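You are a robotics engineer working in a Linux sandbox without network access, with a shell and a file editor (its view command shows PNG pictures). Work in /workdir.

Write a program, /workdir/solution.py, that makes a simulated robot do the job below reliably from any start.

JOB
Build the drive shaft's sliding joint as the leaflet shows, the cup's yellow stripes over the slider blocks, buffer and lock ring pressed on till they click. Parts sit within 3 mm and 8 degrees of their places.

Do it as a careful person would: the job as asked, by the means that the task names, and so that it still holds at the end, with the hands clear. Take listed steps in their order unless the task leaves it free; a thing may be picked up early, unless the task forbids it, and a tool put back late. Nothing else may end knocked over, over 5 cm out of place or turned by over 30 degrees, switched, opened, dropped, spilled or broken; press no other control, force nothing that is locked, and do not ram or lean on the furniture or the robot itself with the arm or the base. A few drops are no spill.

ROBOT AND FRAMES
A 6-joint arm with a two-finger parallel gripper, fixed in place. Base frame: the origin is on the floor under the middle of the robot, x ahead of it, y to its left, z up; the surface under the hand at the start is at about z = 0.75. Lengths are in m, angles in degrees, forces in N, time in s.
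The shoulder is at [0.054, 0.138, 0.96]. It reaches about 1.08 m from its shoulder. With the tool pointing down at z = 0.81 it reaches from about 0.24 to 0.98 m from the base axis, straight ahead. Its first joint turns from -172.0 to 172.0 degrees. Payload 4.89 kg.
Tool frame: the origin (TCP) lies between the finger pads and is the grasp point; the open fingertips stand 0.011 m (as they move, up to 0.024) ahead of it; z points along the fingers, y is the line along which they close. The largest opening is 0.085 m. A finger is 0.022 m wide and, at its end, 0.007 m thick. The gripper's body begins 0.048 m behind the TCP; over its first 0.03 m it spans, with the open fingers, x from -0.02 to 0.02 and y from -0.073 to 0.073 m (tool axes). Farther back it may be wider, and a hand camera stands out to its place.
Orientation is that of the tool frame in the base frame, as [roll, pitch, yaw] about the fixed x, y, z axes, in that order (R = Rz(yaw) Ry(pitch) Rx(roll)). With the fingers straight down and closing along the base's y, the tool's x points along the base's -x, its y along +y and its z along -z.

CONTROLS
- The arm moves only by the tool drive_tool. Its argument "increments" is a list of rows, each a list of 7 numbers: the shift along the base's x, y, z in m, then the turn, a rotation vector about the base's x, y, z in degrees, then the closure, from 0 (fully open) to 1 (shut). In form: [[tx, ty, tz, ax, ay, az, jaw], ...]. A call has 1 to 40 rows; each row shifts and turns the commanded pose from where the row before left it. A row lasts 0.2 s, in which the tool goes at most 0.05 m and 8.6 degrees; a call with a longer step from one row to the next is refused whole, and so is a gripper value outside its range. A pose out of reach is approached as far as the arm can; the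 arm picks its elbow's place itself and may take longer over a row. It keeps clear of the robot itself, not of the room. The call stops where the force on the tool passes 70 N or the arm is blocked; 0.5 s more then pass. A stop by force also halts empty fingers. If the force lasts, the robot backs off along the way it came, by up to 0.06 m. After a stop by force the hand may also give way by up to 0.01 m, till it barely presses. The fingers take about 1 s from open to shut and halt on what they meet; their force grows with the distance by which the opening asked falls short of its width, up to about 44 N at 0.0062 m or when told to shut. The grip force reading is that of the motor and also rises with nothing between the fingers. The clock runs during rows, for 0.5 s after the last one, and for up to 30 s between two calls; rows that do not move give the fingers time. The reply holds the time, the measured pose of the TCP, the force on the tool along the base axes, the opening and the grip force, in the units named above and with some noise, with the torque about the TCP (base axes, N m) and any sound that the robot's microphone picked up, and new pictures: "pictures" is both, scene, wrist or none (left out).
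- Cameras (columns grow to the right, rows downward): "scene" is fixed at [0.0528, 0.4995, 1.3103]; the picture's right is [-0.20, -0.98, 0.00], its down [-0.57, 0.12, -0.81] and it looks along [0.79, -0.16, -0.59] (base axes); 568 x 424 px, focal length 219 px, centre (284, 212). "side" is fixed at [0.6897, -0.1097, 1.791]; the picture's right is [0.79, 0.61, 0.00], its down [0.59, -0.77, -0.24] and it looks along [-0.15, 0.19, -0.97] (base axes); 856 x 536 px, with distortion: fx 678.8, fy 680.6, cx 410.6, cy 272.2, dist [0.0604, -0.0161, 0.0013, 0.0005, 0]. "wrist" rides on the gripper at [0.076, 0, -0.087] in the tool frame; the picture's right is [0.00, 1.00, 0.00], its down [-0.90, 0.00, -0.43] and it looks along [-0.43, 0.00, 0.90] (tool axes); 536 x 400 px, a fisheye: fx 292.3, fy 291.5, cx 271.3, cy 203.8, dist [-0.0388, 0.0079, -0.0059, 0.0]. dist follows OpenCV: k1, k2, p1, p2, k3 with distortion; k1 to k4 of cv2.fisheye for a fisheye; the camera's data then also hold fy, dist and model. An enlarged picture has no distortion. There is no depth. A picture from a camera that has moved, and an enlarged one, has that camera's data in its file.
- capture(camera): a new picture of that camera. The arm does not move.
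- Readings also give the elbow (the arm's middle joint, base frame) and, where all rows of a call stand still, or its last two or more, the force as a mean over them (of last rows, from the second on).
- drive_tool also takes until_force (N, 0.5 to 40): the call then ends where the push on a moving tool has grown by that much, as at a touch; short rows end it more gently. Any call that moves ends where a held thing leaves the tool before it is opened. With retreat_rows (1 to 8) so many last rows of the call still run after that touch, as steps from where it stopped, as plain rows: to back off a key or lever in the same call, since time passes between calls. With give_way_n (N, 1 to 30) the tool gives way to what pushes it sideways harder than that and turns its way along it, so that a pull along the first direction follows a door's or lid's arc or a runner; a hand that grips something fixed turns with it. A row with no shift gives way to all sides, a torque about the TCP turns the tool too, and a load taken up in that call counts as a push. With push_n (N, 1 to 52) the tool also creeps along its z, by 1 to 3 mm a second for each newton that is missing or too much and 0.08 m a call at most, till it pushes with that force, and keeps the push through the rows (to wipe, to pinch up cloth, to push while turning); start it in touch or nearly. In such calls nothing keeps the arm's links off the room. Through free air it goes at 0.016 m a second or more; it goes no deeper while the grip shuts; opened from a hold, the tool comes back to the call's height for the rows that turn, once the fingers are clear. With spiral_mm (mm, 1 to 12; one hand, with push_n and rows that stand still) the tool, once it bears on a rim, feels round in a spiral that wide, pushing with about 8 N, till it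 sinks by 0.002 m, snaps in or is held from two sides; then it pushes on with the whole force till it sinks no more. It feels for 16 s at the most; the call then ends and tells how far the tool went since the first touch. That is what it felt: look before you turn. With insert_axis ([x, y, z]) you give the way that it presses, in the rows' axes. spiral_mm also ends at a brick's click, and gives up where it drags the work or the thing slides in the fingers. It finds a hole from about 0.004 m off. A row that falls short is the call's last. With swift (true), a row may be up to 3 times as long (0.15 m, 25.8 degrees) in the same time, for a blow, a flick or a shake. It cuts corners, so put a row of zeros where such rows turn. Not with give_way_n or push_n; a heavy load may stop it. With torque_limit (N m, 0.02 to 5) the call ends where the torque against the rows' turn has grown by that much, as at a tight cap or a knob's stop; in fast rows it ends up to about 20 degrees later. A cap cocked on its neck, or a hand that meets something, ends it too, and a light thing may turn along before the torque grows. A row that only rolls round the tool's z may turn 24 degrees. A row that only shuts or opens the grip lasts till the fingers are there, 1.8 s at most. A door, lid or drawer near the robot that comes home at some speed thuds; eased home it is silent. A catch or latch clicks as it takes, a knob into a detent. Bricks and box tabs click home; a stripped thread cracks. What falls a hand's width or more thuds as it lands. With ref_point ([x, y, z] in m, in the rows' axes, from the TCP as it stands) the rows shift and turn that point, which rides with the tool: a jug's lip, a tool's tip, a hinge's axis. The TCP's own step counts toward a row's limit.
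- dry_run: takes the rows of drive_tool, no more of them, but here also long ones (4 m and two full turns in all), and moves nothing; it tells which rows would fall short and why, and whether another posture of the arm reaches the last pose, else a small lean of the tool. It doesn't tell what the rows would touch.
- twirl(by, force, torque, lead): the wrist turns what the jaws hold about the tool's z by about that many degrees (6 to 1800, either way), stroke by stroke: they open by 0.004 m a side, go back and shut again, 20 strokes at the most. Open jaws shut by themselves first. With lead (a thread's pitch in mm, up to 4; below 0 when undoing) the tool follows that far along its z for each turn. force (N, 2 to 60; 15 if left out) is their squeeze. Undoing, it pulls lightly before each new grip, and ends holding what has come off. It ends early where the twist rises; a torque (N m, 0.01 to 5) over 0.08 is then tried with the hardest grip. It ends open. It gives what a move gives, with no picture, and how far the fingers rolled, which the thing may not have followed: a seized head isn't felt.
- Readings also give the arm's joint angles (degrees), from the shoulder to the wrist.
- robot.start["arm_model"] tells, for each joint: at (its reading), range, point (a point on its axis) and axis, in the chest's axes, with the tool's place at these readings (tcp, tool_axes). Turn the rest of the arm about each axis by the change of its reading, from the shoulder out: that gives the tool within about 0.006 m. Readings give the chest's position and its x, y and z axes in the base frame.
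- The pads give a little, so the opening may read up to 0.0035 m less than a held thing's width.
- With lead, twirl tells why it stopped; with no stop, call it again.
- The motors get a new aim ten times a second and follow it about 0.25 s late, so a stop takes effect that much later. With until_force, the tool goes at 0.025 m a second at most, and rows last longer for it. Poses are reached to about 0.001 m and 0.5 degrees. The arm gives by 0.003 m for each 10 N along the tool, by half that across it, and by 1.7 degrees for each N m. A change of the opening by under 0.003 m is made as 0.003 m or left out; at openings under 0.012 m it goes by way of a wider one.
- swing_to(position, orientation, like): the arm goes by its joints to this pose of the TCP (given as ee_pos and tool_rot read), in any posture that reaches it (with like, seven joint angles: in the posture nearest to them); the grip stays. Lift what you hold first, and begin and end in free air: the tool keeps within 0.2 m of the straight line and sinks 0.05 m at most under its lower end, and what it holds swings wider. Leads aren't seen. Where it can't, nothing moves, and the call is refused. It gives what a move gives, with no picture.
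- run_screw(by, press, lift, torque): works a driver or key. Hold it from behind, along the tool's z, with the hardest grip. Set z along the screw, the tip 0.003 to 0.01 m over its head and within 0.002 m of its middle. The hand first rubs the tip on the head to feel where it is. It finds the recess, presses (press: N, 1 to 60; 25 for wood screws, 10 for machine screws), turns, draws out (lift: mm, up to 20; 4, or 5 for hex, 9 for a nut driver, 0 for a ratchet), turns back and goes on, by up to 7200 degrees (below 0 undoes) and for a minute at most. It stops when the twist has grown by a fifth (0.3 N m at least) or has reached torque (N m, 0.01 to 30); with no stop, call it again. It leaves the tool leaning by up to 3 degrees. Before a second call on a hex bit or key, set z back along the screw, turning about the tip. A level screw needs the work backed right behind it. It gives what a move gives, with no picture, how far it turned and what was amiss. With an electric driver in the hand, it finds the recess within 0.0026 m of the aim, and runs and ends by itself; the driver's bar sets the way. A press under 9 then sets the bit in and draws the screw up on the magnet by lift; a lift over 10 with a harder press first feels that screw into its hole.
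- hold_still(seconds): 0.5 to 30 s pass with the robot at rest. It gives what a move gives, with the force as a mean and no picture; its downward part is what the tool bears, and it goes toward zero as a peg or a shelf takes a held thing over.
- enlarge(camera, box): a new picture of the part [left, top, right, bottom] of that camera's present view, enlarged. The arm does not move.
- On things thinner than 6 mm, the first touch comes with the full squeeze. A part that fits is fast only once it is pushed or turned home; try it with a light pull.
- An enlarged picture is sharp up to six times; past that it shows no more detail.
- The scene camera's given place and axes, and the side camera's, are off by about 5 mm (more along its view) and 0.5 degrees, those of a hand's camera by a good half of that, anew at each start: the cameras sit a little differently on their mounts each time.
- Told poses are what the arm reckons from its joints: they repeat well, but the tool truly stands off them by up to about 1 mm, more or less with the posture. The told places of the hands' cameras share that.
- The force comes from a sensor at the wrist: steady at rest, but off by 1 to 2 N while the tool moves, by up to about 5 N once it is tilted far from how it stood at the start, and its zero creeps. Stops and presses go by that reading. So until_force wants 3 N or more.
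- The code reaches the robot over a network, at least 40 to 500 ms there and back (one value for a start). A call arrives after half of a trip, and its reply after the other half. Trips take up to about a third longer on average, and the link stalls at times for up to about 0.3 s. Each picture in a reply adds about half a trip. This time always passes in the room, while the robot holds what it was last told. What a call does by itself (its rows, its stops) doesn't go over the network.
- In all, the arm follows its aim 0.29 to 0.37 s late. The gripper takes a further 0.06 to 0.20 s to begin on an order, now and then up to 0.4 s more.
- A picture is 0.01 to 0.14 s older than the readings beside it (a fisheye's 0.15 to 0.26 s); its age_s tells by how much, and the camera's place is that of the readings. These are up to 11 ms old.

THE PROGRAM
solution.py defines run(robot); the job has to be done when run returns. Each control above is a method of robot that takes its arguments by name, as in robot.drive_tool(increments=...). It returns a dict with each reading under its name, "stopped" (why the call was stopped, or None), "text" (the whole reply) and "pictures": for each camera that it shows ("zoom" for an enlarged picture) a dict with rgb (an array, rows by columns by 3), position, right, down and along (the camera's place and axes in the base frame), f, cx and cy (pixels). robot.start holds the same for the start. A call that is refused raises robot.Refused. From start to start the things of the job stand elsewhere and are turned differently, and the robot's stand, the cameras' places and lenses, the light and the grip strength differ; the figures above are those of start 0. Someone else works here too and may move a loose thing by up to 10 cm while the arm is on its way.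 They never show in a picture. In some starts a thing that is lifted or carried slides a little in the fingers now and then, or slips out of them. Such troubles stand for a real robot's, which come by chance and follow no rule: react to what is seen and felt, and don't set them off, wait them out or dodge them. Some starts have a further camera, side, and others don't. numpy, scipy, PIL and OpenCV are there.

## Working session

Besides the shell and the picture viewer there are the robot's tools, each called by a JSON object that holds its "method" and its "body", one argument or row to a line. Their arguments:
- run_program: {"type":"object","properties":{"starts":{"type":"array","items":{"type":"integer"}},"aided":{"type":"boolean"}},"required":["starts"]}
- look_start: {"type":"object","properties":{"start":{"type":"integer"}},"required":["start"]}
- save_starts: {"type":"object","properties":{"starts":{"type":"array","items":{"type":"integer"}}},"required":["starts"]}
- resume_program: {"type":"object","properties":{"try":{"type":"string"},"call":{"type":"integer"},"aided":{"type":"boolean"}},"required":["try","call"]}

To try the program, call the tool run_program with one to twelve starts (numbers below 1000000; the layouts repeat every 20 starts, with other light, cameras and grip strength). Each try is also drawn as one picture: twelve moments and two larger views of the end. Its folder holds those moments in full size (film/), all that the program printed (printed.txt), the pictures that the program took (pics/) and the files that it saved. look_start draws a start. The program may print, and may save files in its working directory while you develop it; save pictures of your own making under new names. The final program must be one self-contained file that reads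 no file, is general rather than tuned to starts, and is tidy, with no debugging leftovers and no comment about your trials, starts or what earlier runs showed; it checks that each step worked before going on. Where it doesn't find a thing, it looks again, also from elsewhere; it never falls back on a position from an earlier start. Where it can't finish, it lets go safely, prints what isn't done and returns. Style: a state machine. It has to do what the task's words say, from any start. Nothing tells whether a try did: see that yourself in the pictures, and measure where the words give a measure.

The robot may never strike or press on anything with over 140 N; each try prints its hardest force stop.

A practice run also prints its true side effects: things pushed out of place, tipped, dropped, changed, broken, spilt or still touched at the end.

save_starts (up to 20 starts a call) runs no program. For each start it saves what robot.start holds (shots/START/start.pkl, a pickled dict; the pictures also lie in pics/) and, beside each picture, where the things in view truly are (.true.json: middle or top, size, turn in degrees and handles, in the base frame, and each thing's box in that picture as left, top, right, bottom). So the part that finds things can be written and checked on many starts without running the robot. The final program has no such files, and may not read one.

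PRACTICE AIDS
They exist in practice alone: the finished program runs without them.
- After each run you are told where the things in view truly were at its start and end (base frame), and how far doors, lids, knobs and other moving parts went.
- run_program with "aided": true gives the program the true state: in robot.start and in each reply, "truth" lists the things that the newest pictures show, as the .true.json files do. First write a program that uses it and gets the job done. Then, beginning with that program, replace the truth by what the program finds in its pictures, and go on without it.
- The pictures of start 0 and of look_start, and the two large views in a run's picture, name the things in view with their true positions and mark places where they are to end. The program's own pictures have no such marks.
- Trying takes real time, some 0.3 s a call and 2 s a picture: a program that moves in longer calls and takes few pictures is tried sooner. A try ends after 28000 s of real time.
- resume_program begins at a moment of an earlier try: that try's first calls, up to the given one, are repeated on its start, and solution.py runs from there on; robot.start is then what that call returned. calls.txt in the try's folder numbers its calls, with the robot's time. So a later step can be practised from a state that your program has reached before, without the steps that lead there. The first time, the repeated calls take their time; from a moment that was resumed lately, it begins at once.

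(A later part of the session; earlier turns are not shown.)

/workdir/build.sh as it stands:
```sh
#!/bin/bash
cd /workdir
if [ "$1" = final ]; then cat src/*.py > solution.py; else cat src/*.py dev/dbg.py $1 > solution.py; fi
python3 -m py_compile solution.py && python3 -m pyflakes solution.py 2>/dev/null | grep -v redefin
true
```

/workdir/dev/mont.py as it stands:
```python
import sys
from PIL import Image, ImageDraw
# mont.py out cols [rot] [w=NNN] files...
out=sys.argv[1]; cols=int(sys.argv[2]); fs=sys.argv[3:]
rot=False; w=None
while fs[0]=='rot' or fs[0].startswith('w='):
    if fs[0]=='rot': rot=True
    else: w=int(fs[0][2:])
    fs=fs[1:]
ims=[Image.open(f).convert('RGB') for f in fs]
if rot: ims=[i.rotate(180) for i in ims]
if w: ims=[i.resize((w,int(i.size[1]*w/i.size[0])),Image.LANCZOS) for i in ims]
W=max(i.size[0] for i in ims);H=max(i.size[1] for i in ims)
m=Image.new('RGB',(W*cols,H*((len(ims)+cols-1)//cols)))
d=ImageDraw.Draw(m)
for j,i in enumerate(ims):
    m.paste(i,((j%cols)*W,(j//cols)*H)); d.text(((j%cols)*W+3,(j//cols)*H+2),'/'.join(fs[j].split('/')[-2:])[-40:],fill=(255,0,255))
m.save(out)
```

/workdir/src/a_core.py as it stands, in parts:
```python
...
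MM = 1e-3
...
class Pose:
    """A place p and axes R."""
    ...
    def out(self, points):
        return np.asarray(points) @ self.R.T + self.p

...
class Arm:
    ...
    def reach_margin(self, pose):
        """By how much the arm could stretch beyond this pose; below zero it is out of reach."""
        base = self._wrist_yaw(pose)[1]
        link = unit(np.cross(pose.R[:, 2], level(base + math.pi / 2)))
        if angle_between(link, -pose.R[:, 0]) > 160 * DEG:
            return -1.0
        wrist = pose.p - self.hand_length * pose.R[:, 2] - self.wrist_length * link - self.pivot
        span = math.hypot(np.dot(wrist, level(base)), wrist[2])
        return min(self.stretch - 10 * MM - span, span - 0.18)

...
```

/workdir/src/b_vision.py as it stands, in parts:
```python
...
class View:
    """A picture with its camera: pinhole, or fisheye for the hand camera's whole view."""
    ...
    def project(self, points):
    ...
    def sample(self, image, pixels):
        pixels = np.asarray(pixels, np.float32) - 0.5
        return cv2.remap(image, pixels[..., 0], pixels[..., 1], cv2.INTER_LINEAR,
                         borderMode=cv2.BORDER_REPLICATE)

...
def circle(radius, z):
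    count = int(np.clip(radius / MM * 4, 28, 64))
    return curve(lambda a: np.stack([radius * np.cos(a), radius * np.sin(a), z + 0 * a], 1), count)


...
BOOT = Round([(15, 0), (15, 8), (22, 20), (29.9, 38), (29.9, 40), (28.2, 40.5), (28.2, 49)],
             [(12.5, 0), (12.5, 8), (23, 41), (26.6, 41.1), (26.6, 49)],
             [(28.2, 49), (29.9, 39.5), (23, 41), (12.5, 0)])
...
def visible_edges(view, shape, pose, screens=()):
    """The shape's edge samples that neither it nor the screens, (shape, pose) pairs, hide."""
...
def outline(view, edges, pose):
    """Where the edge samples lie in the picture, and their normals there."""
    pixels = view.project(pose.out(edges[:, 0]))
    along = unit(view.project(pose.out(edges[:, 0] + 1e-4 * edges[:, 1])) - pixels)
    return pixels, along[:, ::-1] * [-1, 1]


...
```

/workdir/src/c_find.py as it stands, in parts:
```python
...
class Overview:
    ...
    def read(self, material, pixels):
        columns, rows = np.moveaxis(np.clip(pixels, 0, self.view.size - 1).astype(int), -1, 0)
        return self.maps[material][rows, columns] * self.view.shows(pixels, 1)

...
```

```bash
cd /workdir && sed -n 300,560p src/e_job.py; cat dev/dbg.py; cat dev/off.py dev/last.sh
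```

```text
        """Gets clear, puts back what is held, and takes the step up again."""
        if self.bench is None:
            self.back_off(EZ * 60 * MM)
            return self.find_fixture
        if self.held is not None and self.still_held():
            self.put_back()
        self.held = None
        self.back_off(EZ * 40 * MM)
        if self.sits(self.part):
            return self.check
        return self.locate

    def give_up(self):
        try:
            if self.held is not None and self.still_held():
                self.put_back()
            self.back_off(EZ * 80 * MM)
        except (Setback, self.arm.robot.Refused):
            pass
        print(f"Stopped: {self.problem}. Not fitted: {', '.join(part.name for part in self.todo)}.")

    def finish(self):
        self.back_off(EZ * 60 * MM)
        print("The sliding joint is assembled.")

    # ---- looking

    def yaw(self, degrees=0):
        """A heading, given in the fixture's frame."""
        return heading(self.fixture.R[:, 0]) + degrees * DEG

    def overlook(self, place, pitch=0.0):
        """An overview with the camera high above this place."""
        axes = hand_axes(self.yaw(), pitch)
        camera = np.array([*place[:2], self.bench.table + 0.42])
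        self.open_to(FULL_OPENING)
        self.travel(self.arm.within_reach(Pose(camera - axes @ CAMERA_AT, axes)))
        return Overview(self.eye.whole())

    def survey(self, shift=0.0):
        rows = [(-0.24, 0, 1), (-0.06, 0, -1), (0.12, -20, 1)]
        self.overviews = [self.overlook(self.fixture.out([x - shift / 2, way * (y + shift), 0]), pitch * DEG)
                          for x, pitch, way in rows for y in (-0.32, 0, 0.32)]
        self.bench.carve(self.overviews)
        for part in self.todo:
            if part.pose is not None:
                self.bench.account_for(part)

    def look_around(self, place):
        """Looks for the next part near a place where it was."""
        self.part.pose = None
        overview = self.overlook(place - 0.1 * self.fixture.R[:, 0])
        self.search(self.part, [overview])

    def search(self, part, overviews):
        """Looks closely at the likeliest places of a part till one of them proves right."""
        table = self.bench.table
        hints = [hint for overview in overviews
                 for hint in overview.spot(part.mark, table, overview.view.camera.p + 0.1 * self.fixture.R[:, 0], 0.3)]
        ruled_out = [other.pose.out(other.shape.middle) for other in self.todo if other.pose is not None]
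        looks = 0
        for _, place, _ in sorted(hints, key=lambda hint: -hint[0]):
            if looks == 5:
                break
            if (any(np.linalg.norm((place - other)[:2]) < 14 * MM for other in ruled_out)
                    or np.linalg.norm((place - self.fixture.p)[:2]) < 35 * MM):
                continue
            looks += 1
            ruled_out.append(place)
            self.travel(self.arm.within_reach(viewpoint(place, self.arm.outward(place), 0, 0.33, 4 * DEG)))
            if self.examine(part, part.rests(place, table), 16 * MM):
                return

    def examine(self, part, guesses, search):
        """Fits a part on the bench in an enlarged picture. Tells whether it is there."""
        view = self.eye.zoom(guesses[0].out(part.shape.middle), part.shape.span + 2 * search + 10 * MM)
        pose, share = fit_pose([view], part.shape, guesses, ON_BENCH, search=search,
                               screens=[(Fingers(self.arm.opening), view.tool)])
        if share < 0.5:
            return False
        part.seen(view, pose)
        self.bench.account_for(part)
        return True

    def carried(self):
        return self.arm.pose @ self.held

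    def measure_held(self, height_known=False):
        """Measures how the part sits in the fingers."""
        part, shape = self.part, self.part.gripped_shape(self.arm.opening)
        view = self.eye.zoom(self.carried().out(shape.middle), shape.span + 20 * MM)
        guess, screens = view.tool @ self.held, [(Fingers(self.arm.opening), view.tool)]
        pose, share = fit_pose([view], shape, [guess], (1.5 * MM, 0.2 * MM, 0.1 * MM, 0.002, 0.015, 0.002),
                               view.tool.R, 3 * MM, screens)
        if not height_known and (share < 0.5 or np.linalg.norm(pose.p - guess.p) > 1.3 * MM):
            guesses = [guess.turned(view.tool.R[:, 1] * k * DEG, view.tool.out(EZ * 15 * MM)) for k in (0, -6, 6, -12, 12)]
            pose, share = fit_pose([view], shape, guesses, (1.5 * MM, 0.2 * MM, 3 * MM, 0.002, 0.06, 0.002),
                                   view.tool.R, 10 * MM, screens)
        if share < 0.35:
            raise Setback(f"the {part.name} is not in the fingers")
        if isinstance(part, Cup):
            stripe = part.stripe(view, pose)
            if stripe is None:
                raise Setback("no stripe shows on the cup")
            pose = pose @ Pose(R=turn(EZ * stripe))
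        self.held = view.tool.inverse() @ pose

    def still_held(self):
        try:
            self.measure_held()
        except Setback:
            return False
        return True

    def home_of(self, part):
        """The pose that a part is to have."""
        if part in self.seats:
            return Pose(self.axis + EZ * self.seats[part].home, self.fixture.R)
        offset = self.sides[part] * (SHAFT_RADIUS + 4.3 * MM) if part in self.sides else self.pin_offset
        return self.fixture @ Pose([0, offset, HOLE_HEIGHT - 0.4 * MM], lying(math.pi / 2))

    def sits(self, part):
        """Looks at the assembly. Tells whether this part is in its place."""
        home = self.home_of(part)
        middle = home.out(part.shape.middle)
        self.open_to(FULL_OPENING)
        self.travel(viewpoint(self.fixture.out(EZ * max(0.12, middle[2] - self.bench.table)), self.yaw(), 20 * DEG, 0.2))
        view = self.eye.zoom(middle, max(part.shape.span + 25 * MM, 70 * MM))
        fitted = [(other.shape, self.home_of(other)) for other in self.parts if other not in self.todo]
        screens = [(SHAFT, self.fixture), (Fingers(self.arm.opening), view.tool), *fitted]
        if part in self.seats:
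            spread = (0.5 * MM, 0.5 * MM, 2 * MM, 0.01, 0.01, 0.001)
        else:
            spread = (0.3 * MM, 2 * MM, 0.3 * MM, 0.01, 0.05, 0.02)
        pose, share = fit_pose([view], part.shape, [home], spread, self.fixture.R, 5 * MM, screens)
        if share < 0.4:
            return False
        if part.shape is CUP:
            self.axis = np.array([*pose.out(EZ * CUP.top)[:2], self.bench.table])
        if part in self.seats:
            self.bench.shaft_top = max(self.bench.shaft_top, self.seats[part].home + part.shape.top)
        elif part.shape is PIN:
            self.pin_offset = self.fixture.into(pose.p)[1]
            return abs(self.pin_offset) < 4.5 * MM
        else:
            pin = fit_pose([view], PIN, [self.home_of(self.parts[1])], spread, self.fixture.R, 5 * MM,
                           [(SHAFT, self.fixture), (BLOCK, pose), *fitted[2:]])
            if self.sides[part] > 0 and pin[1] > 0.3:
                self.pin_offset = self.fixture.into(pin[0].p)[1]
        return np.linalg.norm(pose.p - home.p) < 2.2 * MM and angle_between(pose.R[:, 2], home.R[:, 2]) < 6 * DEG

    # ---- moving

    def open_to(self, opening):
        """Has the empty fingers take this opening during the next move."""
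        self.arm.jaw = max(0.0, 1 - opening / FULL_OPENING)

    def best_grasp(self):
        """The grasp that is within reach and keeps the hand farthest from other things."""
        arm, part, bench = self.arm, self.part, self.bench
        heights = bench.heights(without=part)
        near, far = bench.widen(heights, 3 * MM), bench.widen(heights, 12 * MM)
        points = hand_points(part.width + FINGER_ROOM)

        def cost(grasp):
            margin = min(arm.reach_margin(grasp), arm.reach_margin(grasp.shifted(EZ * 40 * MM)))
            return (1000 * (margin < 0) + 300 * bench.clash(near, grasp.out(points))
                    + 10 * bench.clash(far, grasp.out(points)) + 2 * angle_between(grasp.R[:, 2], -EZ)
                    + 0.3 * abs(wrap(hand_yaw(grasp.R) - arm.outward(grasp.p))))

        grasp = min(part.grasps(), key=cost)
        if cost(grasp) > 1000:
            raise Impasse(f"the {part.name} is out of reach")
        return grasp

    def travel(self, goal):
        """Goes up, across and down to the goal, no higher than the things on the way call for."""
        arm, bench = self.arm, self.bench
        heights = bench.widen(bench.heights(), 15 * MM)
        points = hand_points(max(arm.opening, FULL_OPENING * (1 - arm.jaw)))
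        if self.held is not None:
            points = np.concatenate([points, self.held.out(self.part.shape.edges(EZ)[::3, 0])])
        hang = max(-(points @ pose.R[2]).min() for pose in (arm.aim, goal))
        for lift in np.arange(0.10, 0.31, 0.025):
            corners = [arm.within_reach(pose.shifted(EZ * max(0, bench.table + lift + hang - pose.p[2])))
                       for pose in (arm.aim, goal)]
            way = [corners[0], *arm.line(*corners, 15 * MM)]
            if not bench.clash(heights, np.concatenate([pose.out(points) for pose in way])):
                break
        arm.move(*corners, goal)

    def upright_over(self, height):
        """The tool pose that holds the round part upright on the axis with its foot this high."""
        axes = hand_axes(self.yaw())
        axes = align(axes @ self.held.R[:, 2], EZ) @ axes
        if isinstance(self.part, Cup):
            axes = turn(EZ * wrap(self.yaw(90) - heading(axes @ self.held.R[:, 0]), math.pi)) @ axes
        return Pose(self.axis + EZ * height - axes @ self.held.p, axes)

    def touch_down(self, depth):
        """Feels down to a light touch. Gives the height of the TCP there."""
        if not self.arm.feel(-EZ * depth, 3, step=1 * MM):
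            raise Setback("nothing was felt where the shaft should be")
        self.arm.rest()
        return self.arm.pose.p[2]

    def advance(self, way, distance, limit, unloaded=None):
        """Goes along a way, yielding sideways, till that far, a click or a push of limit newtons."""
        arm = self.arm
        self.unloaded = arm.rest() if unloaded is None else unloaded
        start, clicks = arm.pose.p, arm.clicks
        for _ in range(40):
            left = distance - np.dot(arm.pose.p - start, way)
            load = arm.force - self.unloaded
            push = -np.dot(load, way)
            if left < 0.6 * MM or push > limit or arm.clicks > clicks:
                break
            if push < 1.5 and left > 3 * MM:
                arm.feel(way * left, min(limit, 5), step=2 * MM)
                arm.shift(way * MM * bool(arm.reply["stopped"]))
            else:
                aside = load + push * way
                step = np.clip(min((limit - push) / STIFFNESS + 0.5 * MM, left + push / STIFFNESS), MM, 3 * MM)
                arm.shift(way * step + 0.6 * aside / STIFFNESS * (np.linalg.norm(aside) > 2), step=2 * MM)

    def lower(self, point, floor, limit, unloaded=None):
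        """Lowers a point of the tool frame towards floor. Gives the height that it got to."""
        self.advance(-EZ, self.arm.pose.out(point)[2] - self.bench.table - floor, limit, unloaded)
        return self.arm.pose.out(point)[2] - self.bench.table

    def unload(self):
        """Takes back the push with which the tool bears on something."""
        load = self.arm.force - self.unloaded
        if np.linalg.norm(load) > 2.5:
            self.arm.shift(0.8 * load / STIFFNESS, step=4 * MM)

    def let_go(self, rise):
        if self.part.shape is not CUP:
            self.unload()
        self.arm.grip(self.part.width + 8 * MM)
        self.held = None
        self.arm.shift(EZ * rise, step=15 * MM)

    def back_off(self, by):
        self.arm.shift(self.arm.within_reach(self.arm.aim.shifted(by)).p - self.arm.aim.p, step=10 * MM)

    def put_back(self):
        """Sets the held part down where it was taken from."""
        arm, part = self.arm, self.part
        self.back_off(EZ * 10 * MM)
        goal = min(((self.origin @ Pose(R=turn(axis * angle))) @ self.held.inverse()
                    for axis, angle in [(EZ, 0), (EY, math.pi)]), key=lambda pose: (pose.R[2, 2] > -0.5, arm.reach_margin(pose) < 0))
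        self.travel(goal.shifted(EZ * 12 * MM))
        self.advance(-EZ, 16 * MM, 4)
        self.let_go(50 * MM)
        part.pose = self.origin


def run(robot):
    Job(robot).run()

# ---- development tail
import pickle as _pk, time as _time, traceback as _tb
np.set_printoptions(precision=1,suppress=True,linewidth=220)
_L=open('log.txt','w'); _N=[0]; _J=[None]; _CALLS=[0]; _T=[None]
def log(*a):
    print('[%d]'%_CALLS[0],*a,file=_L,flush=True)
def overlay(view,items,name):
    im=view.rgb.copy()
    for shape,pose,screens in items:
        e=visible_edges(view,shape,pose,screens)
        for u in view.project(pose.out(e[:,0]))-0.5: cv2.circle(im,(int(u[0]*16),int(u[1]*16)),16,(255,0,255),-1,cv2.LINE_AA,4)
    _N[0]+=1; fn='o%03d_%s'%(_N[0],name)
    cv2.imwrite(fn+'.jpg',im[...,::-1],[1,85]); return fn
def shape_name(s):
    s=getattr(s,'shape',s)
    return next((k for k,v in globals().items() if v is s),'x').lower()
def near_truth(name,p):
    c=[t for t in (_T[0] or []) if name in t['name'].split()[-1]]
    if not c: return ''
    t=min(c,key=lambda t:np.linalg.norm(np.array(t['centre'])-p))
    return 'err %s yaw %d tilt %d'%(np.round((p-np.array(t['centre']))*1000,1).tolist(),t['yaw'],t['tilt'])
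_fit_pose=fit_pose
def fit_pose(views,shape,guesses,spread,axes=np.eye(3),search=0.0,screens=()):
    import sys
    pose,q=_fit_pose(views,shape,guesses,spread,axes,search,screens)
    who=sys._getframe(1).f_code.co_name; n=shape_name(shape)
    fn=overlay(views[0],[(shape,pose,screens)],n+'_'+who[:4])
    v=views[0]
    _pk.dump(dict(jpg=cv2.imencode('.jpg',v.rgb,[1,95])[1],view={k:((x.p,x.R) if isinstance(x,Pose) else x) for k,x in v.__dict__.items() if k not in('rgb','tone','steepness')},pose=(pose.p,pose.R),q=q,truth=_T[0],opening=_J[0].arm.opening),open(fn+'.pkl','wb'))
    log(' fit',fn,'q %.2f'%q,'p',pose.out(shape.middle)*1000,'moved',(pose.p-guesses[0].p)@axes*1000,'rot',turn_vector(pose.R@guesses[0].R.T)@axes/DEG,near_truth(n,pose.out(shape.middle)))
    return pose,q
class Counted:
    def __init__(s,r): s._r=r
    def __getattr__(s,k):
        f=getattr(s._r,k)
        if not callable(f) or k=='Refused': return f
        def g(*a,**kw):
            import sys
            _CALLS[0]+=1
            r=f(*a,**kw)
            if 'truth' in r: _T[0]=r['truth']
            if k in('drive_tool','hold_still'):
                fr=sys._getframe(1); names=[]
                while fr and fr.f_code.co_name not in('run','w') and len(names)<5: names.append(fr.f_code.co_name); fr=fr.f_back
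                extra=[l for l in r['text'].split('\n') if l.split(':')[0] not in('time_s','ee_pos','tool_rot','ft_force','torque','gripper_width','gripper_force','joint angles','elbow','chest position','chest axes','mean force',"joints allow a turn about the tool's z of")]
                j=_J[0]; p=np.array(r['ee_pos']); p=j.fixture.into(p) if j and j.fixture is not None else p
                log('  .','<'.join(n for n in names if n!='drive'),p*1000,r['tool_rot'],'F',np.array(r.get('mean force',r['ft_force'])),'w%.1f g%.0f'%(r['gripper_width']*1000,r['gripper_force']),('!! '+' | '.join(extra)[:110]) if extra else '')
            return r
        return g
def _wrap(name):
    f=getattr(Job,name)
    def w(self):
        log('STATE',name,self.todo[0].name if self.todo else '','t%d'%self.arm.reply['time_s'],'cpu%d'%_time.process_time())
        try: return f(self)
        except Exception as e:
            log('TROUBLE',type(e).__name__,e)
            if not isinstance(e,(Setback,Impasse)): log(_tb.format_exc())
            raise
        finally:
            if name=='calibrate': log('F',self.fixture.p*1000,'%.2f'%(self.yaw()/DEG),'mount',self.eye.mount*1000)
            if name=='take_stock' and self.bench is not None: cv2.imwrite('map.png',np.clip(np.sqrt(self.bench.heights()/.27)*255,0,255).astype(np.uint8))
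            if name in('check','close_up','hang_block') and _T[0] and self.fixture is not None:
                log('TRUTH',[(t['name'].split()[-1],np.round(self.fixture.into(t['centre'])*1000).astype(int).tolist(),t['yaw'],t['tilt']) for t in _T[0] if np.linalg.norm(self.fixture.into(t['centre'])[:2])<.04])
    setattr(Job,name,w)
for _n in STATES if 'STATES' in globals() else 'find_fixture calibrate take_stock locate pick seat_part press_home insert_pin hang_block close_up check recover give_up finish regrasp'.split():
    if hasattr(Job,_n): _wrap(_n)
def run(robot):
    j=_J[0]=Job(Counted(robot)); j.run()
import pickle,json,glob,sys
src=''.join(open('/workdir/src/'+f).read() for f in sorted(__import__('os').listdir('/workdir/src')) if f.endswith('.py'))
exec(src)
np.set_printoptions(precision=2,suppress=True,linewidth=200)
def start(s): return pickle.load(open(f'/workdir/shots/{s}/start.pkl','rb'))
def things(s):
    T={}
    for f in glob.glob(f'/workdir/shots/{s}/pics/*.true.json'):
        for t in json.load(open(f))['things']: T[(t['name'],tuple(t['centre']))]=t
    return list(T.values())
def wrist(st):
    return View(st['pictures']['wrist'],Pose(st['ee_pos'],Rotation.from_euler('xyz',st['tool_rot'],degrees=True).as_matrix()))
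#!/bin/bash
ls -d /workdir/runs/*/ | sort -V | tail -1
```

```bash
cd /workdir && sed -i 's/span - 0.18)/span - 0.09)/' src/a_core.py && python3 - <<'E'
import re
s=open('src/e_job.py').read()
s=s.replace("        self.held = None\n        self.clicked = False","        self.held = self.origin = None\n        self.unloaded = np.zeros(3)\n        self.clicked = False")
open('src/e_job.py','w').write(s)
E
./build.sh
```

```text
(no output)
```

{"method": "run_program", "body": {
  "starts": [0],
  "aided": true
}}

```text
start 0: the program ran to its end; ended at 322 s after 149 calls; force stops 0; side effects: none; picture: runs/021_start0/film.png
truly, at the start (base frame, m): rubber boot middle [0.375, 0.139, 0.775], turned 18.0 degrees; cross pin middle [0.529, 0.357, 0.765], turned -89.0 degrees; slider block middle [0.638, 0.255, 0.758], turned 17.0 degrees; slider block middle [0.74, 0.083, 0.758], turned -155.0 degrees; striped drive cup middle [0.591, -0.082, 0.79], turned 2.0 degrees; boot band middle [0.645, 0.4, 0.754], turned -159.0 degrees; stub bearing middle [0.461, 0.02, 0.756], turned 88.0 degrees; end buffer middle [0.7, 0.197, 0.756], turned -51.0 degrees; lock ring middle [0.635, -0.2, 0.764], turned -90.0 degrees; drive shaft leaflet middle [0.869, 0.08, 0.883], turned -90.0 degrees
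truly, at the end (base frame, m): rubber boot middle [0.58, 0.08, 0.83], turned -4.0 degrees; cross pin middle [0.529, 0.357, 0.765], turned -89.0 degrees; slider block middle [0.638, 0.255, 0.758], turned 17.0 degrees; slider block middle [0.74, 0.083, 0.758], turned -155.0 degrees; striped drive cup middle [0.591, -0.082, 0.79], turned 2.0 degrees; boot band middle [0.645, 0.4, 0.754], turned -159.0 degrees; stub bearing middle [0.461, 0.02, 0.756], turned 88.0 degrees; end buffer middle [0.7, 0.197, 0.756], turned -51.0 degrees; lock ring middle [0.635, -0.2, 0.764], turned -90.0 degrees; amber lens middle [0.505, 0.575, 0.776], turned -90.0 degrees; red lens middle [0.605, 0.575, 0.776], turned -90.0 degrees; white lens middle [0.525, 0.668, 0.776], turned -90.0 degrees; drive shaft leaflet middle [0.869, 0.08, 0.883], turned -90.0 degrees; wire guard middle [0.705, 0.73, 0.782], turned -90.0 degrees
Stopped: something is in the way at the cross pin. Not fitted: cross pin, left slider block, right slider block, buffer, cup, band, bearing, lock ring.
```

```bash
cd /workdir && d=$(dev/last.sh) && echo $d && ls $d | head -80 | tr '\n' ' ' && grep -v '  \. ' $d/log.txt | cut -c1-170 | head -90
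```

```text
/workdir/runs/021_start0/
calls.txt film film.png log.txt map.png o001_plate_find.jpg o001_plate_find.pkl o002_boot_exam.jpg o002_boot_exam.pkl o003_pin_exam.jpg o003_pin_exam.pkl o004_block_exam.jpg o004_block_exam.pkl o005_block_exam.jpg o005_block_exam.pkl o006_buffer_exam.jpg o006_buffer_exam.pkl o007_cup_exam.jpg o007_cup_exam.pkl o008_band_exam.jpg o008_band_exam.pkl o009_bearing_exam.jpg o009_bearing_exam.pkl o010_ring_exam.jpg o010_ring_exam.pkl o011_ring_exam.jpg o011_ring_exam.pkl o012_boot_exam.jpg o012_boot_exam.pkl o013_boot_meas.jpg o013_boot_meas.pkl o014_boot_meas.jpg o014_boot_meas.pkl o015_boot_meas.jpg o015_boot_meas.pkl o016_boot_sits.jpg o016_boot_sits.pkl o017_pin_exam.jpg o017_pin_exam.pkl o018_pin_sits.jpg o018_pin_sits.pkl o019_pin_exam.jpg o019_pin_exam.pkl o020_pin_sits.jpg o020_pin_sits.pkl o021_pin_exam.jpg o021_pin_exam.pkl o022_pin_sits.jpg o022_pin_sits.pkl o023_pin_exam.jpg o023_pin_exam.pkl o024_pin_sits.jpg o024_pin_sits.pkl o025_pin_exam.jpg o025_pin_exam.pkl o026_pin_sits.jpg o026_pin_sits.pkl o027_pin_exam.jpg o027_pin_exam.pkl o028_pin_sits.jpg o028_pin_sits.pkl o029_pin_exam.jpg o029_pin_exam.pkl pics printed.txt solution.py [0] STATE find_fixture boot t0 cpu0
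[5]  fit o001_plate_find q 0.96 p [580.8  80.3 748.1] moved [ 0.8  0.3 -1.9] rot [-0.   0.   0.2] 
[5] STATE calibrate boot t5 cpu2
[32] F [580.2  79.8 750. ] -0.14 mount [ 0.4  0.4 -2.6 -0.7 -3.4  4.9]
[32] STATE take_stock boot t47 cpu3
[52]  fit o002_boot_exam q 0.67 p [374.6 138.8 774.6] moved [-0.8 -5.3  0. ] rot [-0.  0. -0.] err [-0.4, -0.2, -0.4] yaw 18 tilt 0
[54]  fit o003_pin_exam q 0.77 p [530.1 356.3 765. ] moved [1.3 2.4 9.9] rot [-0.   0.  90.8] err [1.1, -0.7, -0.0] yaw -89 tilt 11
[56]  fit o004_block_exam q 0.96 p [638.7 254.8 758.5] moved [-1.  -1.2 -0. ] rot [-0.  -0.  16.7] err [0.7, -0.2, 0.5] yaw 17 tilt 0
[58]  fit o005_block_exam q 0.97 p [740.4  83.3 758.5] moved [ 0.1  1.5 -0.1] rot [ 0.  -0.  25.6] err [0.4, 0.3, 0.5] yaw -155 tilt 0
[60]  fit o006_buffer_exam q 0.94 p [700.9 196.8 755.9] moved [ 0.5 -0.6 -0.1] rot [ 0. -0. -0.] err [0.9, -0.2, -0.1] yaw -51 tilt 0
[62]  fit o007_cup_exam q 0.83 p [591.1 -82.4 790. ] moved [-3.2 -4.1 -0.1] rot [-0. -0.  0.] err [0.1, -0.4, -0.0] yaw 2 tilt 0
[64]  fit o008_band_exam q 0.98 p [645.5 400.1 754.1] moved [-0.9  0.7 -0.3] rot [-0.  0.  0.] err [0.5, 0.1, 0.1] yaw -159 tilt 0
[66]  fit o009_bearing_exam q 0.98 p [461.5  19.1 755.7] moved [-0.2 -0.9 -0.3] rot [-0.  0.  0.] err [0.5, -0.9, -0.3] yaw 88 tilt 0
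[68]  fit o010_ring_exam q 0.15 p [700.2 605.3 752. ] moved [-4.2 -0.1 -0. ] rot [ 0. -0.  0.] err [239.2, 585.3, -4.0] yaw 88 tilt 0
[70]  fit o011_ring_exam q 0.92 p [ 635.2 -200.3  764.1] moved [ 1.8  1.6 12.1] rot [-0. -0. -0.] err [0.2, -0.3, 0.1] yaw -90 tilt 0
[70] STATE locate boot t137 cpu13
[70] STATE pick boot t137 cpu13
[72]  fit o012_boot_exam q 0.65 p [374.1 138.6 774.8] moved [-0.4 -0.2  0.2] rot [-0. -0.  0.] err [-0.9, -0.4, -0.2] yaw 18 tilt 0
[79]  fit o013_boot_meas q 0.41 p [374.1 139.4 814.9] moved [-0.8  0.2  0. ] rot [-0.  -0.5 -0. ] err [0.1, 0.4, -0.1] yaw 17 tilt 0
[79]  fit o014_boot_meas q 0.64 p [372.8 138.7 814.6] moved [ 3.9 -0.   0.1] rot [-0.   6.9 -0. ] err [-1.2, -0.3, -0.4] yaw 17 tilt 0
[79] STATE seat_part boot t154 cpu14
[81]  fit o015_boot_meas q 0.63 p [580.1  79.6 926.3] moved [ 0. -0. -0.] rot [-0.  0. -0.] err [-1.9, -0.4, -0.7] yaw -3 tilt 7
[95] STATE check boot t190 cpu14
[97]  fit o016_boot_sits q 0.74 p [580.6  80.3 829.3] moved [-0.1  0.2 -0.7] rot [-0.5  1.1 -0. ] err [0.6, 0.3, -0.7] yaw -4 tilt 0
[97] TRUTH [('boot', [0, 0, 80], -4.0, 0)]
[97] STATE locate cross pin t193 cpu14
[97] STATE pick cross pin t193 cpu14
[99]  fit o017_pin_exam q 0.89 p [529.6 356.5 764.9] moved [-0.5  0.2 -0.1] rot [-0.  -0.  -0.1] err [0.6, -0.5, -0.1] yaw -89 tilt 11
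[102] TROUBLE Setback something is in the way at the cross pin
[102] STATE recover cross pin t206 cpu15
[105]  fit o018_pin_sits q 0.12 p [576.7  84.7 867. ] moved [-3.5  4.9 -3.6] rot [-0.  -0.   0.2] err [47.7, -272.3, 102.0] yaw -89 tilt 11
[105] STATE locate cross pin t212 cpu15
[105] STATE pick cross pin t212 cpu15
[107]  fit o019_pin_exam q 0.88 p [529.8 356.3 764.9] moved [ 0.2 -0.2  0. ] rot [ 0.  0. -0.] err [0.8, -0.7, -0.1] yaw -89 tilt 11
[110] TROUBLE Setback something is in the way at the cross pin
[110] STATE recover cross pin t225 cpu15
[113]  fit o020_pin_sits q 0.20 p [577.4  79.9 867.9] moved [-2.8  0.1 -2.8] rot [ 0.1 -0.  -0.2] err [48.4, -277.1, 102.9] yaw -89 tilt 11
[113] STATE locate cross pin t232 cpu15
[113] STATE pick cross pin t232 cpu15
[115]  fit o021_pin_exam q 0.88 p [529.5 356.4 764.8] moved [-0.3  0.1 -0.1] rot [-0.  -0.   0.4] err [0.5, -0.6, -0.2] yaw -89 tilt 11
[117] TROUBLE Setback something is in the way at the cross pin
[117] STATE recover cross pin t243 cpu16
[120]  fit o022_pin_sits q 0.22 p [577.3  80.3 867.7] moved [-2.9  0.5 -3. ] rot [-0.   0.  -0.1] err [48.3, -276.7, 102.7] yaw -89 tilt 11
[120] STATE locate cross pin t249 cpu16
[120] STATE pick cross pin t249 cpu16
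[122]  fit o023_pin_exam q 0.88 p [529.6 356.4 764.8] moved [0.2 0.  0. ] rot [ 0.   0.  -0.4] err [0.6, -0.6, -0.2] yaw -89 tilt 11
[125] TROUBLE Setback something is in the way at the cross pin
[125] STATE recover cross pin t262 cpu17
[128]  fit o024_pin_sits q 0.16 p [577.5  80.  867.9] moved [-2.7  0.1 -2.8] rot [ 0.1 -0.  -0.6] err [48.5, -277.0, 102.9] yaw -89 tilt 11
[128] STATE locate cross pin t269 cpu17
[128] STATE pick cross pin t269 cpu17
[130]  fit o025_pin_exam q 0.87 p [529.7 356.6 764.9] moved [0.1 0.2 0. ] rot [0. 0. 0.] err [0.7, -0.4, -0.1] yaw -89 tilt 11
[132] TROUBLE Setback something is in the way at the cross pin
[132] STATE recover cross pin t280 cpu17
[135]  fit o026_pin_sits q 0.15 p [576.6  84.8 867.1] moved [-3.6  5.  -3.6] rot [-0.1 -0.   0.3] err [47.6, -272.2, 102.1] yaw -89 tilt 11
[135] STATE locate cross pin t287 cpu17
[135] STATE pick cross pin t287 cpu17
[137]  fit o027_pin_exam q 0.90 p [529.9 356.5 764.8] moved [ 0.2 -0.1 -0.1] rot [-0. -0.  0.] err [0.9, -0.5, -0.2] yaw -89 tilt 11
[141] TROUBLE Setback something is in the way at the cross pin
[141] STATE recover cross pin t301 cpu18
[144]  fit o028_pin_sits q 0.09 p [577.1  84.3 867.4] moved [-3.1  4.5 -3.2] rot [ 0.  0. -0.] err [48.1, -272.7, 102.4] yaw -89 tilt 11
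[144] STATE locate cross pin t308 cpu18
[144] STATE pick cross pin t308 cpu18
[146]  fit o029_pin_exam q 0.88 p [529.8 356.5 764.8] moved [-0.1  0.1  0.1] rot [ 0.  0. -0.] err [0.8, -0.5, -0.2] yaw -89 tilt 11
[148] TROUBLE Setback something is in the way at the cross pin
[148] STATE give_up cross pin t319 cpu19
```

```bash
cd /workdir && d=$(dev/last.sh) && awk -F'[][]' '$2>=72 && $2<=103' $d/log.txt | grep '  \. ' | cut -c1-200; python3 dev/mont.py /tmp/m.png 4 w=380 $d/o012*.jpg $d/o013*.jpg $d/o014*.jpg $d/o015*.jpg $d/o016*.jpg $d/o017*.jpg $d/o003*.jpg $d/map.png
```

```text
[73]   . move<place<pick [-204.7   58.    96.4] [-179.9, 0.1, -160.1] F [-0.1 -0.5  0.5] w70.3 g0 
[74]   . shift<place<pick [-205.5   58.3   96.3] [-179.9, 0.1, -160.1] F [-0.2 -0.5  0.6] w70.3 g0 
[75]   . shift<place<pick [-206.7   58.3   96.4] [-179.9, 0.1, -160.1] F [-0.3 -0.5  0.5] w70.3 g0 
[76]   . feel<pick [-206.8   58.4   53.3] [-179.9, 0.1, -160.1] F [-0.3 -0.7  1.1] w70.3 g0 
[77]   . grip<pick [-206.8   58.4   53.4] [-179.9, 0.1, -160.1] F [-0.5 -0.7  2.5] w55.2 g2 !! stopped in row 3: the held thing left the tool; the commanded pose is now the measured one
[78]   . move<pick [-207.2   58.6   93.5] [-179.9, 0.1, -160.1] F [-0.6 -0.5 -0.1] w54.8 g3 
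[80]   . move<travel<seat_part [ -3.2  -0.1 205. ] [-179.9, 7.0, 179.7] F [-0.2 -0.6 -0.4] w54.8 g2 
[82]   . move<place<seat_part [ -3.2  -0.1 197. ] [-179.9, 7.0, 179.7] F [-0.3 -0.4  0.1] w54.8 g2 
[83]   . rest<advance<lower<seat_part [ -3.2  -0.1 197. ] [-179.9, 7.0, 179.7] F [-0.3 -0.4  0.2] w54.8 g2 
[84]   . feel<advance<lower<seat_part [ -2.8   0.1 186.2] [-179.9, 7.0, 179.7] F [-0.4 -0.3 -0.2] w54.8 g2 !! stopped in row 8: the force on the tool changed by as much as was asked; the commanded pos
[85]   . shift<advance<lower<seat_part [ -2.8   0.1 185.7] [-179.9, 7.0, 179.7] F [-0.4 -0.7 -0.4] w54.8 g2 
[86]   . feel<advance<lower<seat_part [ -2.3  -0.3 184.5] [-179.9, 7.0, 179.7] F [-0.7 -0.7  0. ] w54.8 g2 !! stopped in row 4: the force on the tool changed by as much as was asked; the commanded pos
[87]   . shift<advance<lower<seat_part [ -3.1  -0.2 183.6] [-179.9, 7.1, 179.7] F [ 0.1 -0.5  1.7] w54.8 g2 
[88]   . shift<advance<lower<seat_part [ -2.8  -0.4 183. ] [-179.8, 7.1, 179.7] F [ 0.8 -0.9  3.9] w55.2 g3 
[89]   . shift<advance<lower<seat_part [ -3.3  -0.8 181.9] [-179.8, 7.1, 179.8] F [ 1.  -1.4  4.2] w55.2 g3 
[90]   . shift<advance<lower<seat_part [ -2.5  -0.2 181.3] [-179.8, 7.1, 179.8] F [ 1.  -1.6  4.5] w55.2 g4 
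[91]   . shift<advance<lower<seat_part [ -3.7  -0.3 179. ] [-179.9, 7.0, 179.7] F [-0.3 -0.5  0.7] w54.8 g2 
[92]   . feel<advance<lower<seat_part [ -3.   -0.4 104.4] [-179.9, 7.0, 179.8] F [ 0.  -0.2  0.9] w59.2 g25 
[93]   . shift<advance<lower<seat_part [ -3.   -0.4 104.3] [-179.9, 7.0, 179.8] F [-0.1 -0.3  1. ] w59.2 g25 
[94]   . grip<let_go<seat_part [ -3.   -0.4 104.4] [-179.9, 7.0, 179.8] F [-0.  -0.3  0.9] w68.0 g0 
[95]   . shift<let_go<seat_part [ -3.2  -0.2 199. ] [-179.9, 7.0, 179.8] F [ 0.1 -0.6  0.3] w68.0 g0 
[96]   . move<travel<sits<check [-42.3   0.7 203.6] [179.9, 19.9, 179.7] F [-0.2 -0.4  0.4] w84.8 g0 
[98]   . move<travel<pick [-51.7 252.7  93.1] [-179.8, 0.1, -89.5] F [-0.2 -0.5  0.7] w19.5 g0 
[100]   . move<place<pick [-50.2 252.6  60.6] [-179.8, 0.1, -89.5] F [-0.6 -0.3  0.5] w19.5 g0 
[101]   . shift<place<pick [-51.1 252.7  60.7] [-179.8, 0.1, -89.5] F [-0.7 -0.1  0.5] w19.5 g0 
[102]   . feel<pick [-51.5 252.3  36.9] [-179.9, 0.1, -89.5] F [-0.3 -0.6  0.9] w19.5 g0 !! stopped in row 7: the force on the tool changed by as much as was asked; the commanded pose now lies on the 
[103]   . shift<back_off<recover [-51.7 252.4  77.2] [-179.9, 0.1, -89.5] F [-0.2 -0.2 -0.5] w19.5 g0 
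```

View /tmp/m.png

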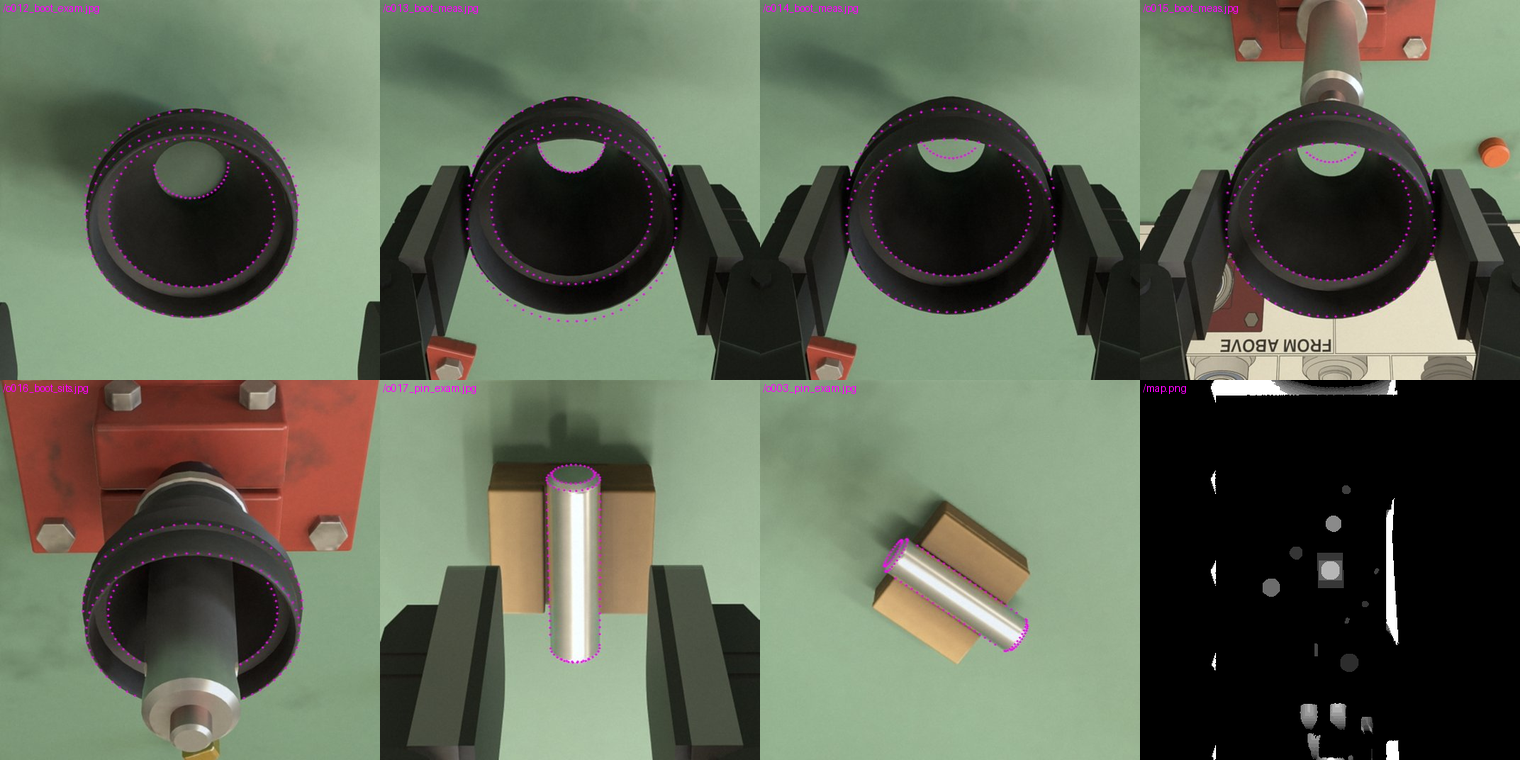

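```bash
cd /workdir && cat >> dev/off.py <<'E'
def load(fn):
    d=pickle.load(open(fn,'rb')); v=View.__new__(View)
    for k,x in d['view'].items(): setattr(v,k,Pose(*x) if isinstance(x,tuple) and len(x)==2 and np.shape(x[1])==(3,3) else x)
    v.rgb=cv2.imdecode(d['jpg'],1); v.tone=cv2.GaussianBlur(16*np.sqrt(v.rgb.astype(np.float32)+4),(0,0),0.9)
    d['v']=v; d['P']=Pose(*d['pose']); return d
def draw(v,items,gamma=1.0,scale=1):
    im=(255*(v.rgb/255.)**gamma).astype(np.uint8); im=cv2.resize(im,None,fx=scale,fy=scale,interpolation=cv2.INTER_CUBIC)
    for shape,pose,screens in items:
        e=visible_edges(v,shape,pose,screens)
        for u in v.project(pose.out(e[:,0]))*scale-0.5: cv2.circle(im,(int(u[0]*16),int(u[1]*16)),16,(255,0,255),-1,cv2.LINE_AA,4)
    return im[...,::-1].copy()
def truth(d,name,near=None):
    c=[t for t in d['truth'] if name in t['name'].split()[-1]]
    return min(c,key=lambda t:np.linalg.norm(np.array(t['centre'])-(d['P'].p if near is None else near)))
E
cat > /tmp/a.py <<'E'
exec(open('/workdir/dev/off.py').read())
D='/workdir/runs/021_start0/'
a=load(D+'o012_boot_exam.pkl'); b=load(D+'o013_boot_meas.pkl'); c=load(D+'o015_boot_meas.pkl')
print(a['v'].rgb.shape,b['opening'])
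P=Pose([0.3742,0.1390,0.815-0.0245])
ims=[draw(a['v'],[(BOOT,a['P'],[])],0.5),draw(b['v'],[(BOOT,P,[])],0.5),draw(b['v'],[],0.5)]
h=min(i.shape[0] for i in ims)
cv2.imwrite('/tmp/m.png',np.hstack([i[:h] for i in ims]))
E
python3 /tmp/a.py
```

```text
(536, 536, 3) 0.0548
```

View /tmp/m.png

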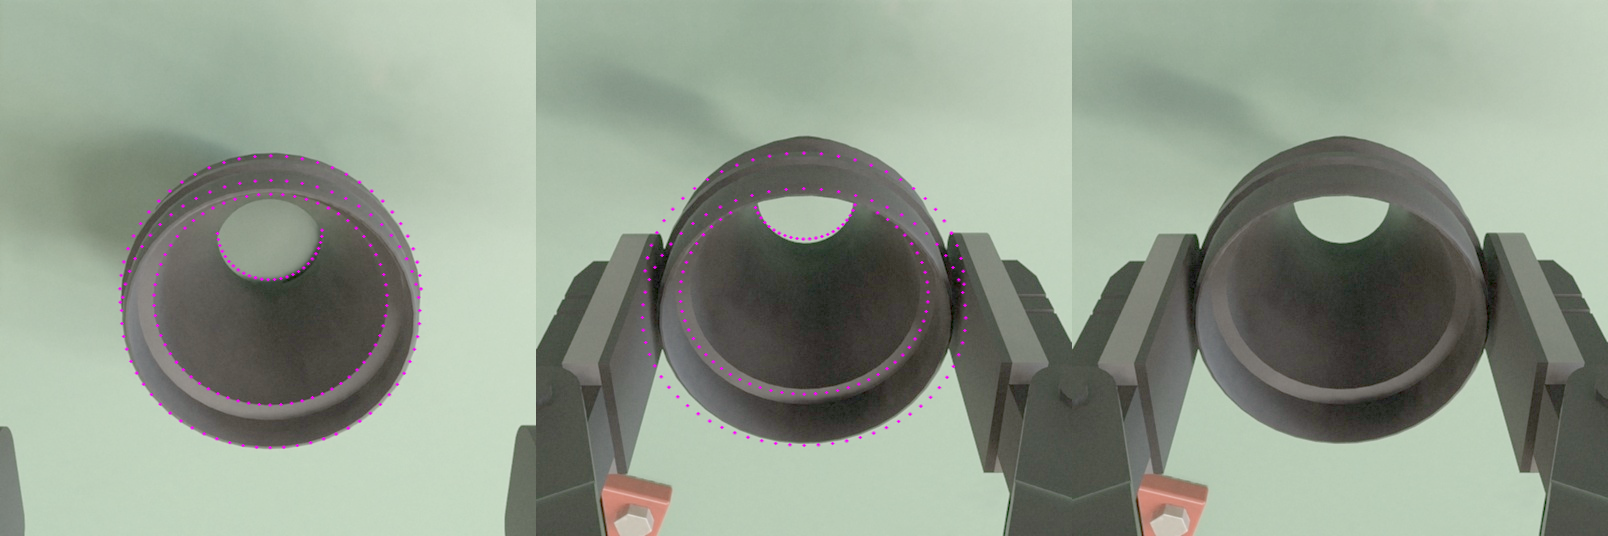

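```bash
cd /workdir && cat > /tmp/a.py <<'E'
exec(open('/workdir/dev/off.py').read())
D='/workdir/runs/021_start0/'
a=load(D+'o012_boot_exam.pkl'); b=load(D+'o013_boot_meas.pkl'); c=load(D+'o016_boot_sits.pkl'); e=load(D+'o002_boot_exam.pkl')
print(truth(a,'boot'))
def back(v,px,z):
    ray=v.camera.R@np.array([*((np.array(px)-v.centre)/v.focal),1.]); return v.camera.p+ray*(z-v.camera.p[2])/ray[2]
ims=[draw(x['v'],[],0.45,2) for x in (a,c)]
cv2.imwrite('/tmp/m.png',np.hstack([i[200:1072,150:950] for i in ims]))
# radial profile of the edge strength for circles (r,z) about the axis
for nm,d,ax,z0 in(('tab',a,[0.3746,0.1388],0.75),('far',e,[0.3746,0.1388],0.75),('seat',c,[0.5802,0.0798],0.8055)):
    v=d['v']; best=[]
    for z in np.arange(44,53,0.5):
        for r in np.arange(25,31,0.1):
            ed=circle(r*MM,z*MM); P=Pose([*ax,z0]); px,n=outline(v,ed,P)
            s=np.linalg.norm(v.sample(v.tone,(px+n)[None])-v.sample(v.tone,(px-n)[None]),axis=2)[0]
            best.append((np.sqrt(s).mean(),r,z))
    print(nm,[tuple(np.round(x,2)) for x in sorted(best)[::-1][:5]])
E
python3 /tmp/a.py | sed 's/np.float[0-9]*//g'
```

```text
{'name': 'rubber boot', 'centre': [0.375, 0.139, 0.775], 'size': [0.06, 0.06, 0.049], 'yaw': 18.0, 'tilt': 0, 'foot_top_z': [0.75, 0.799]}
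tab [((6.04), (27.2), (50.0)), ((6.0), (27.0), (50.5)), ((5.99), (27.3), (50.0)), ((5.96), (27.2), (50.5)), ((5.95), (27.1), (50.5))]
far [((6.33), (27.7), (50.5)), ((6.31), (27.6), (50.5)), ((6.25), (27.3), (49.5)), ((6.22), (27.4), (49.5)), ((6.22), (27.3), (49.0))]
seat [((5.52), (27.5), (49.5)), ((5.48), (27.4), (49.5)), ((5.36), (27.6), (49.5)), ((5.32), (27.3), (49.5)), ((5.25), (27.5), (50.0))]
```

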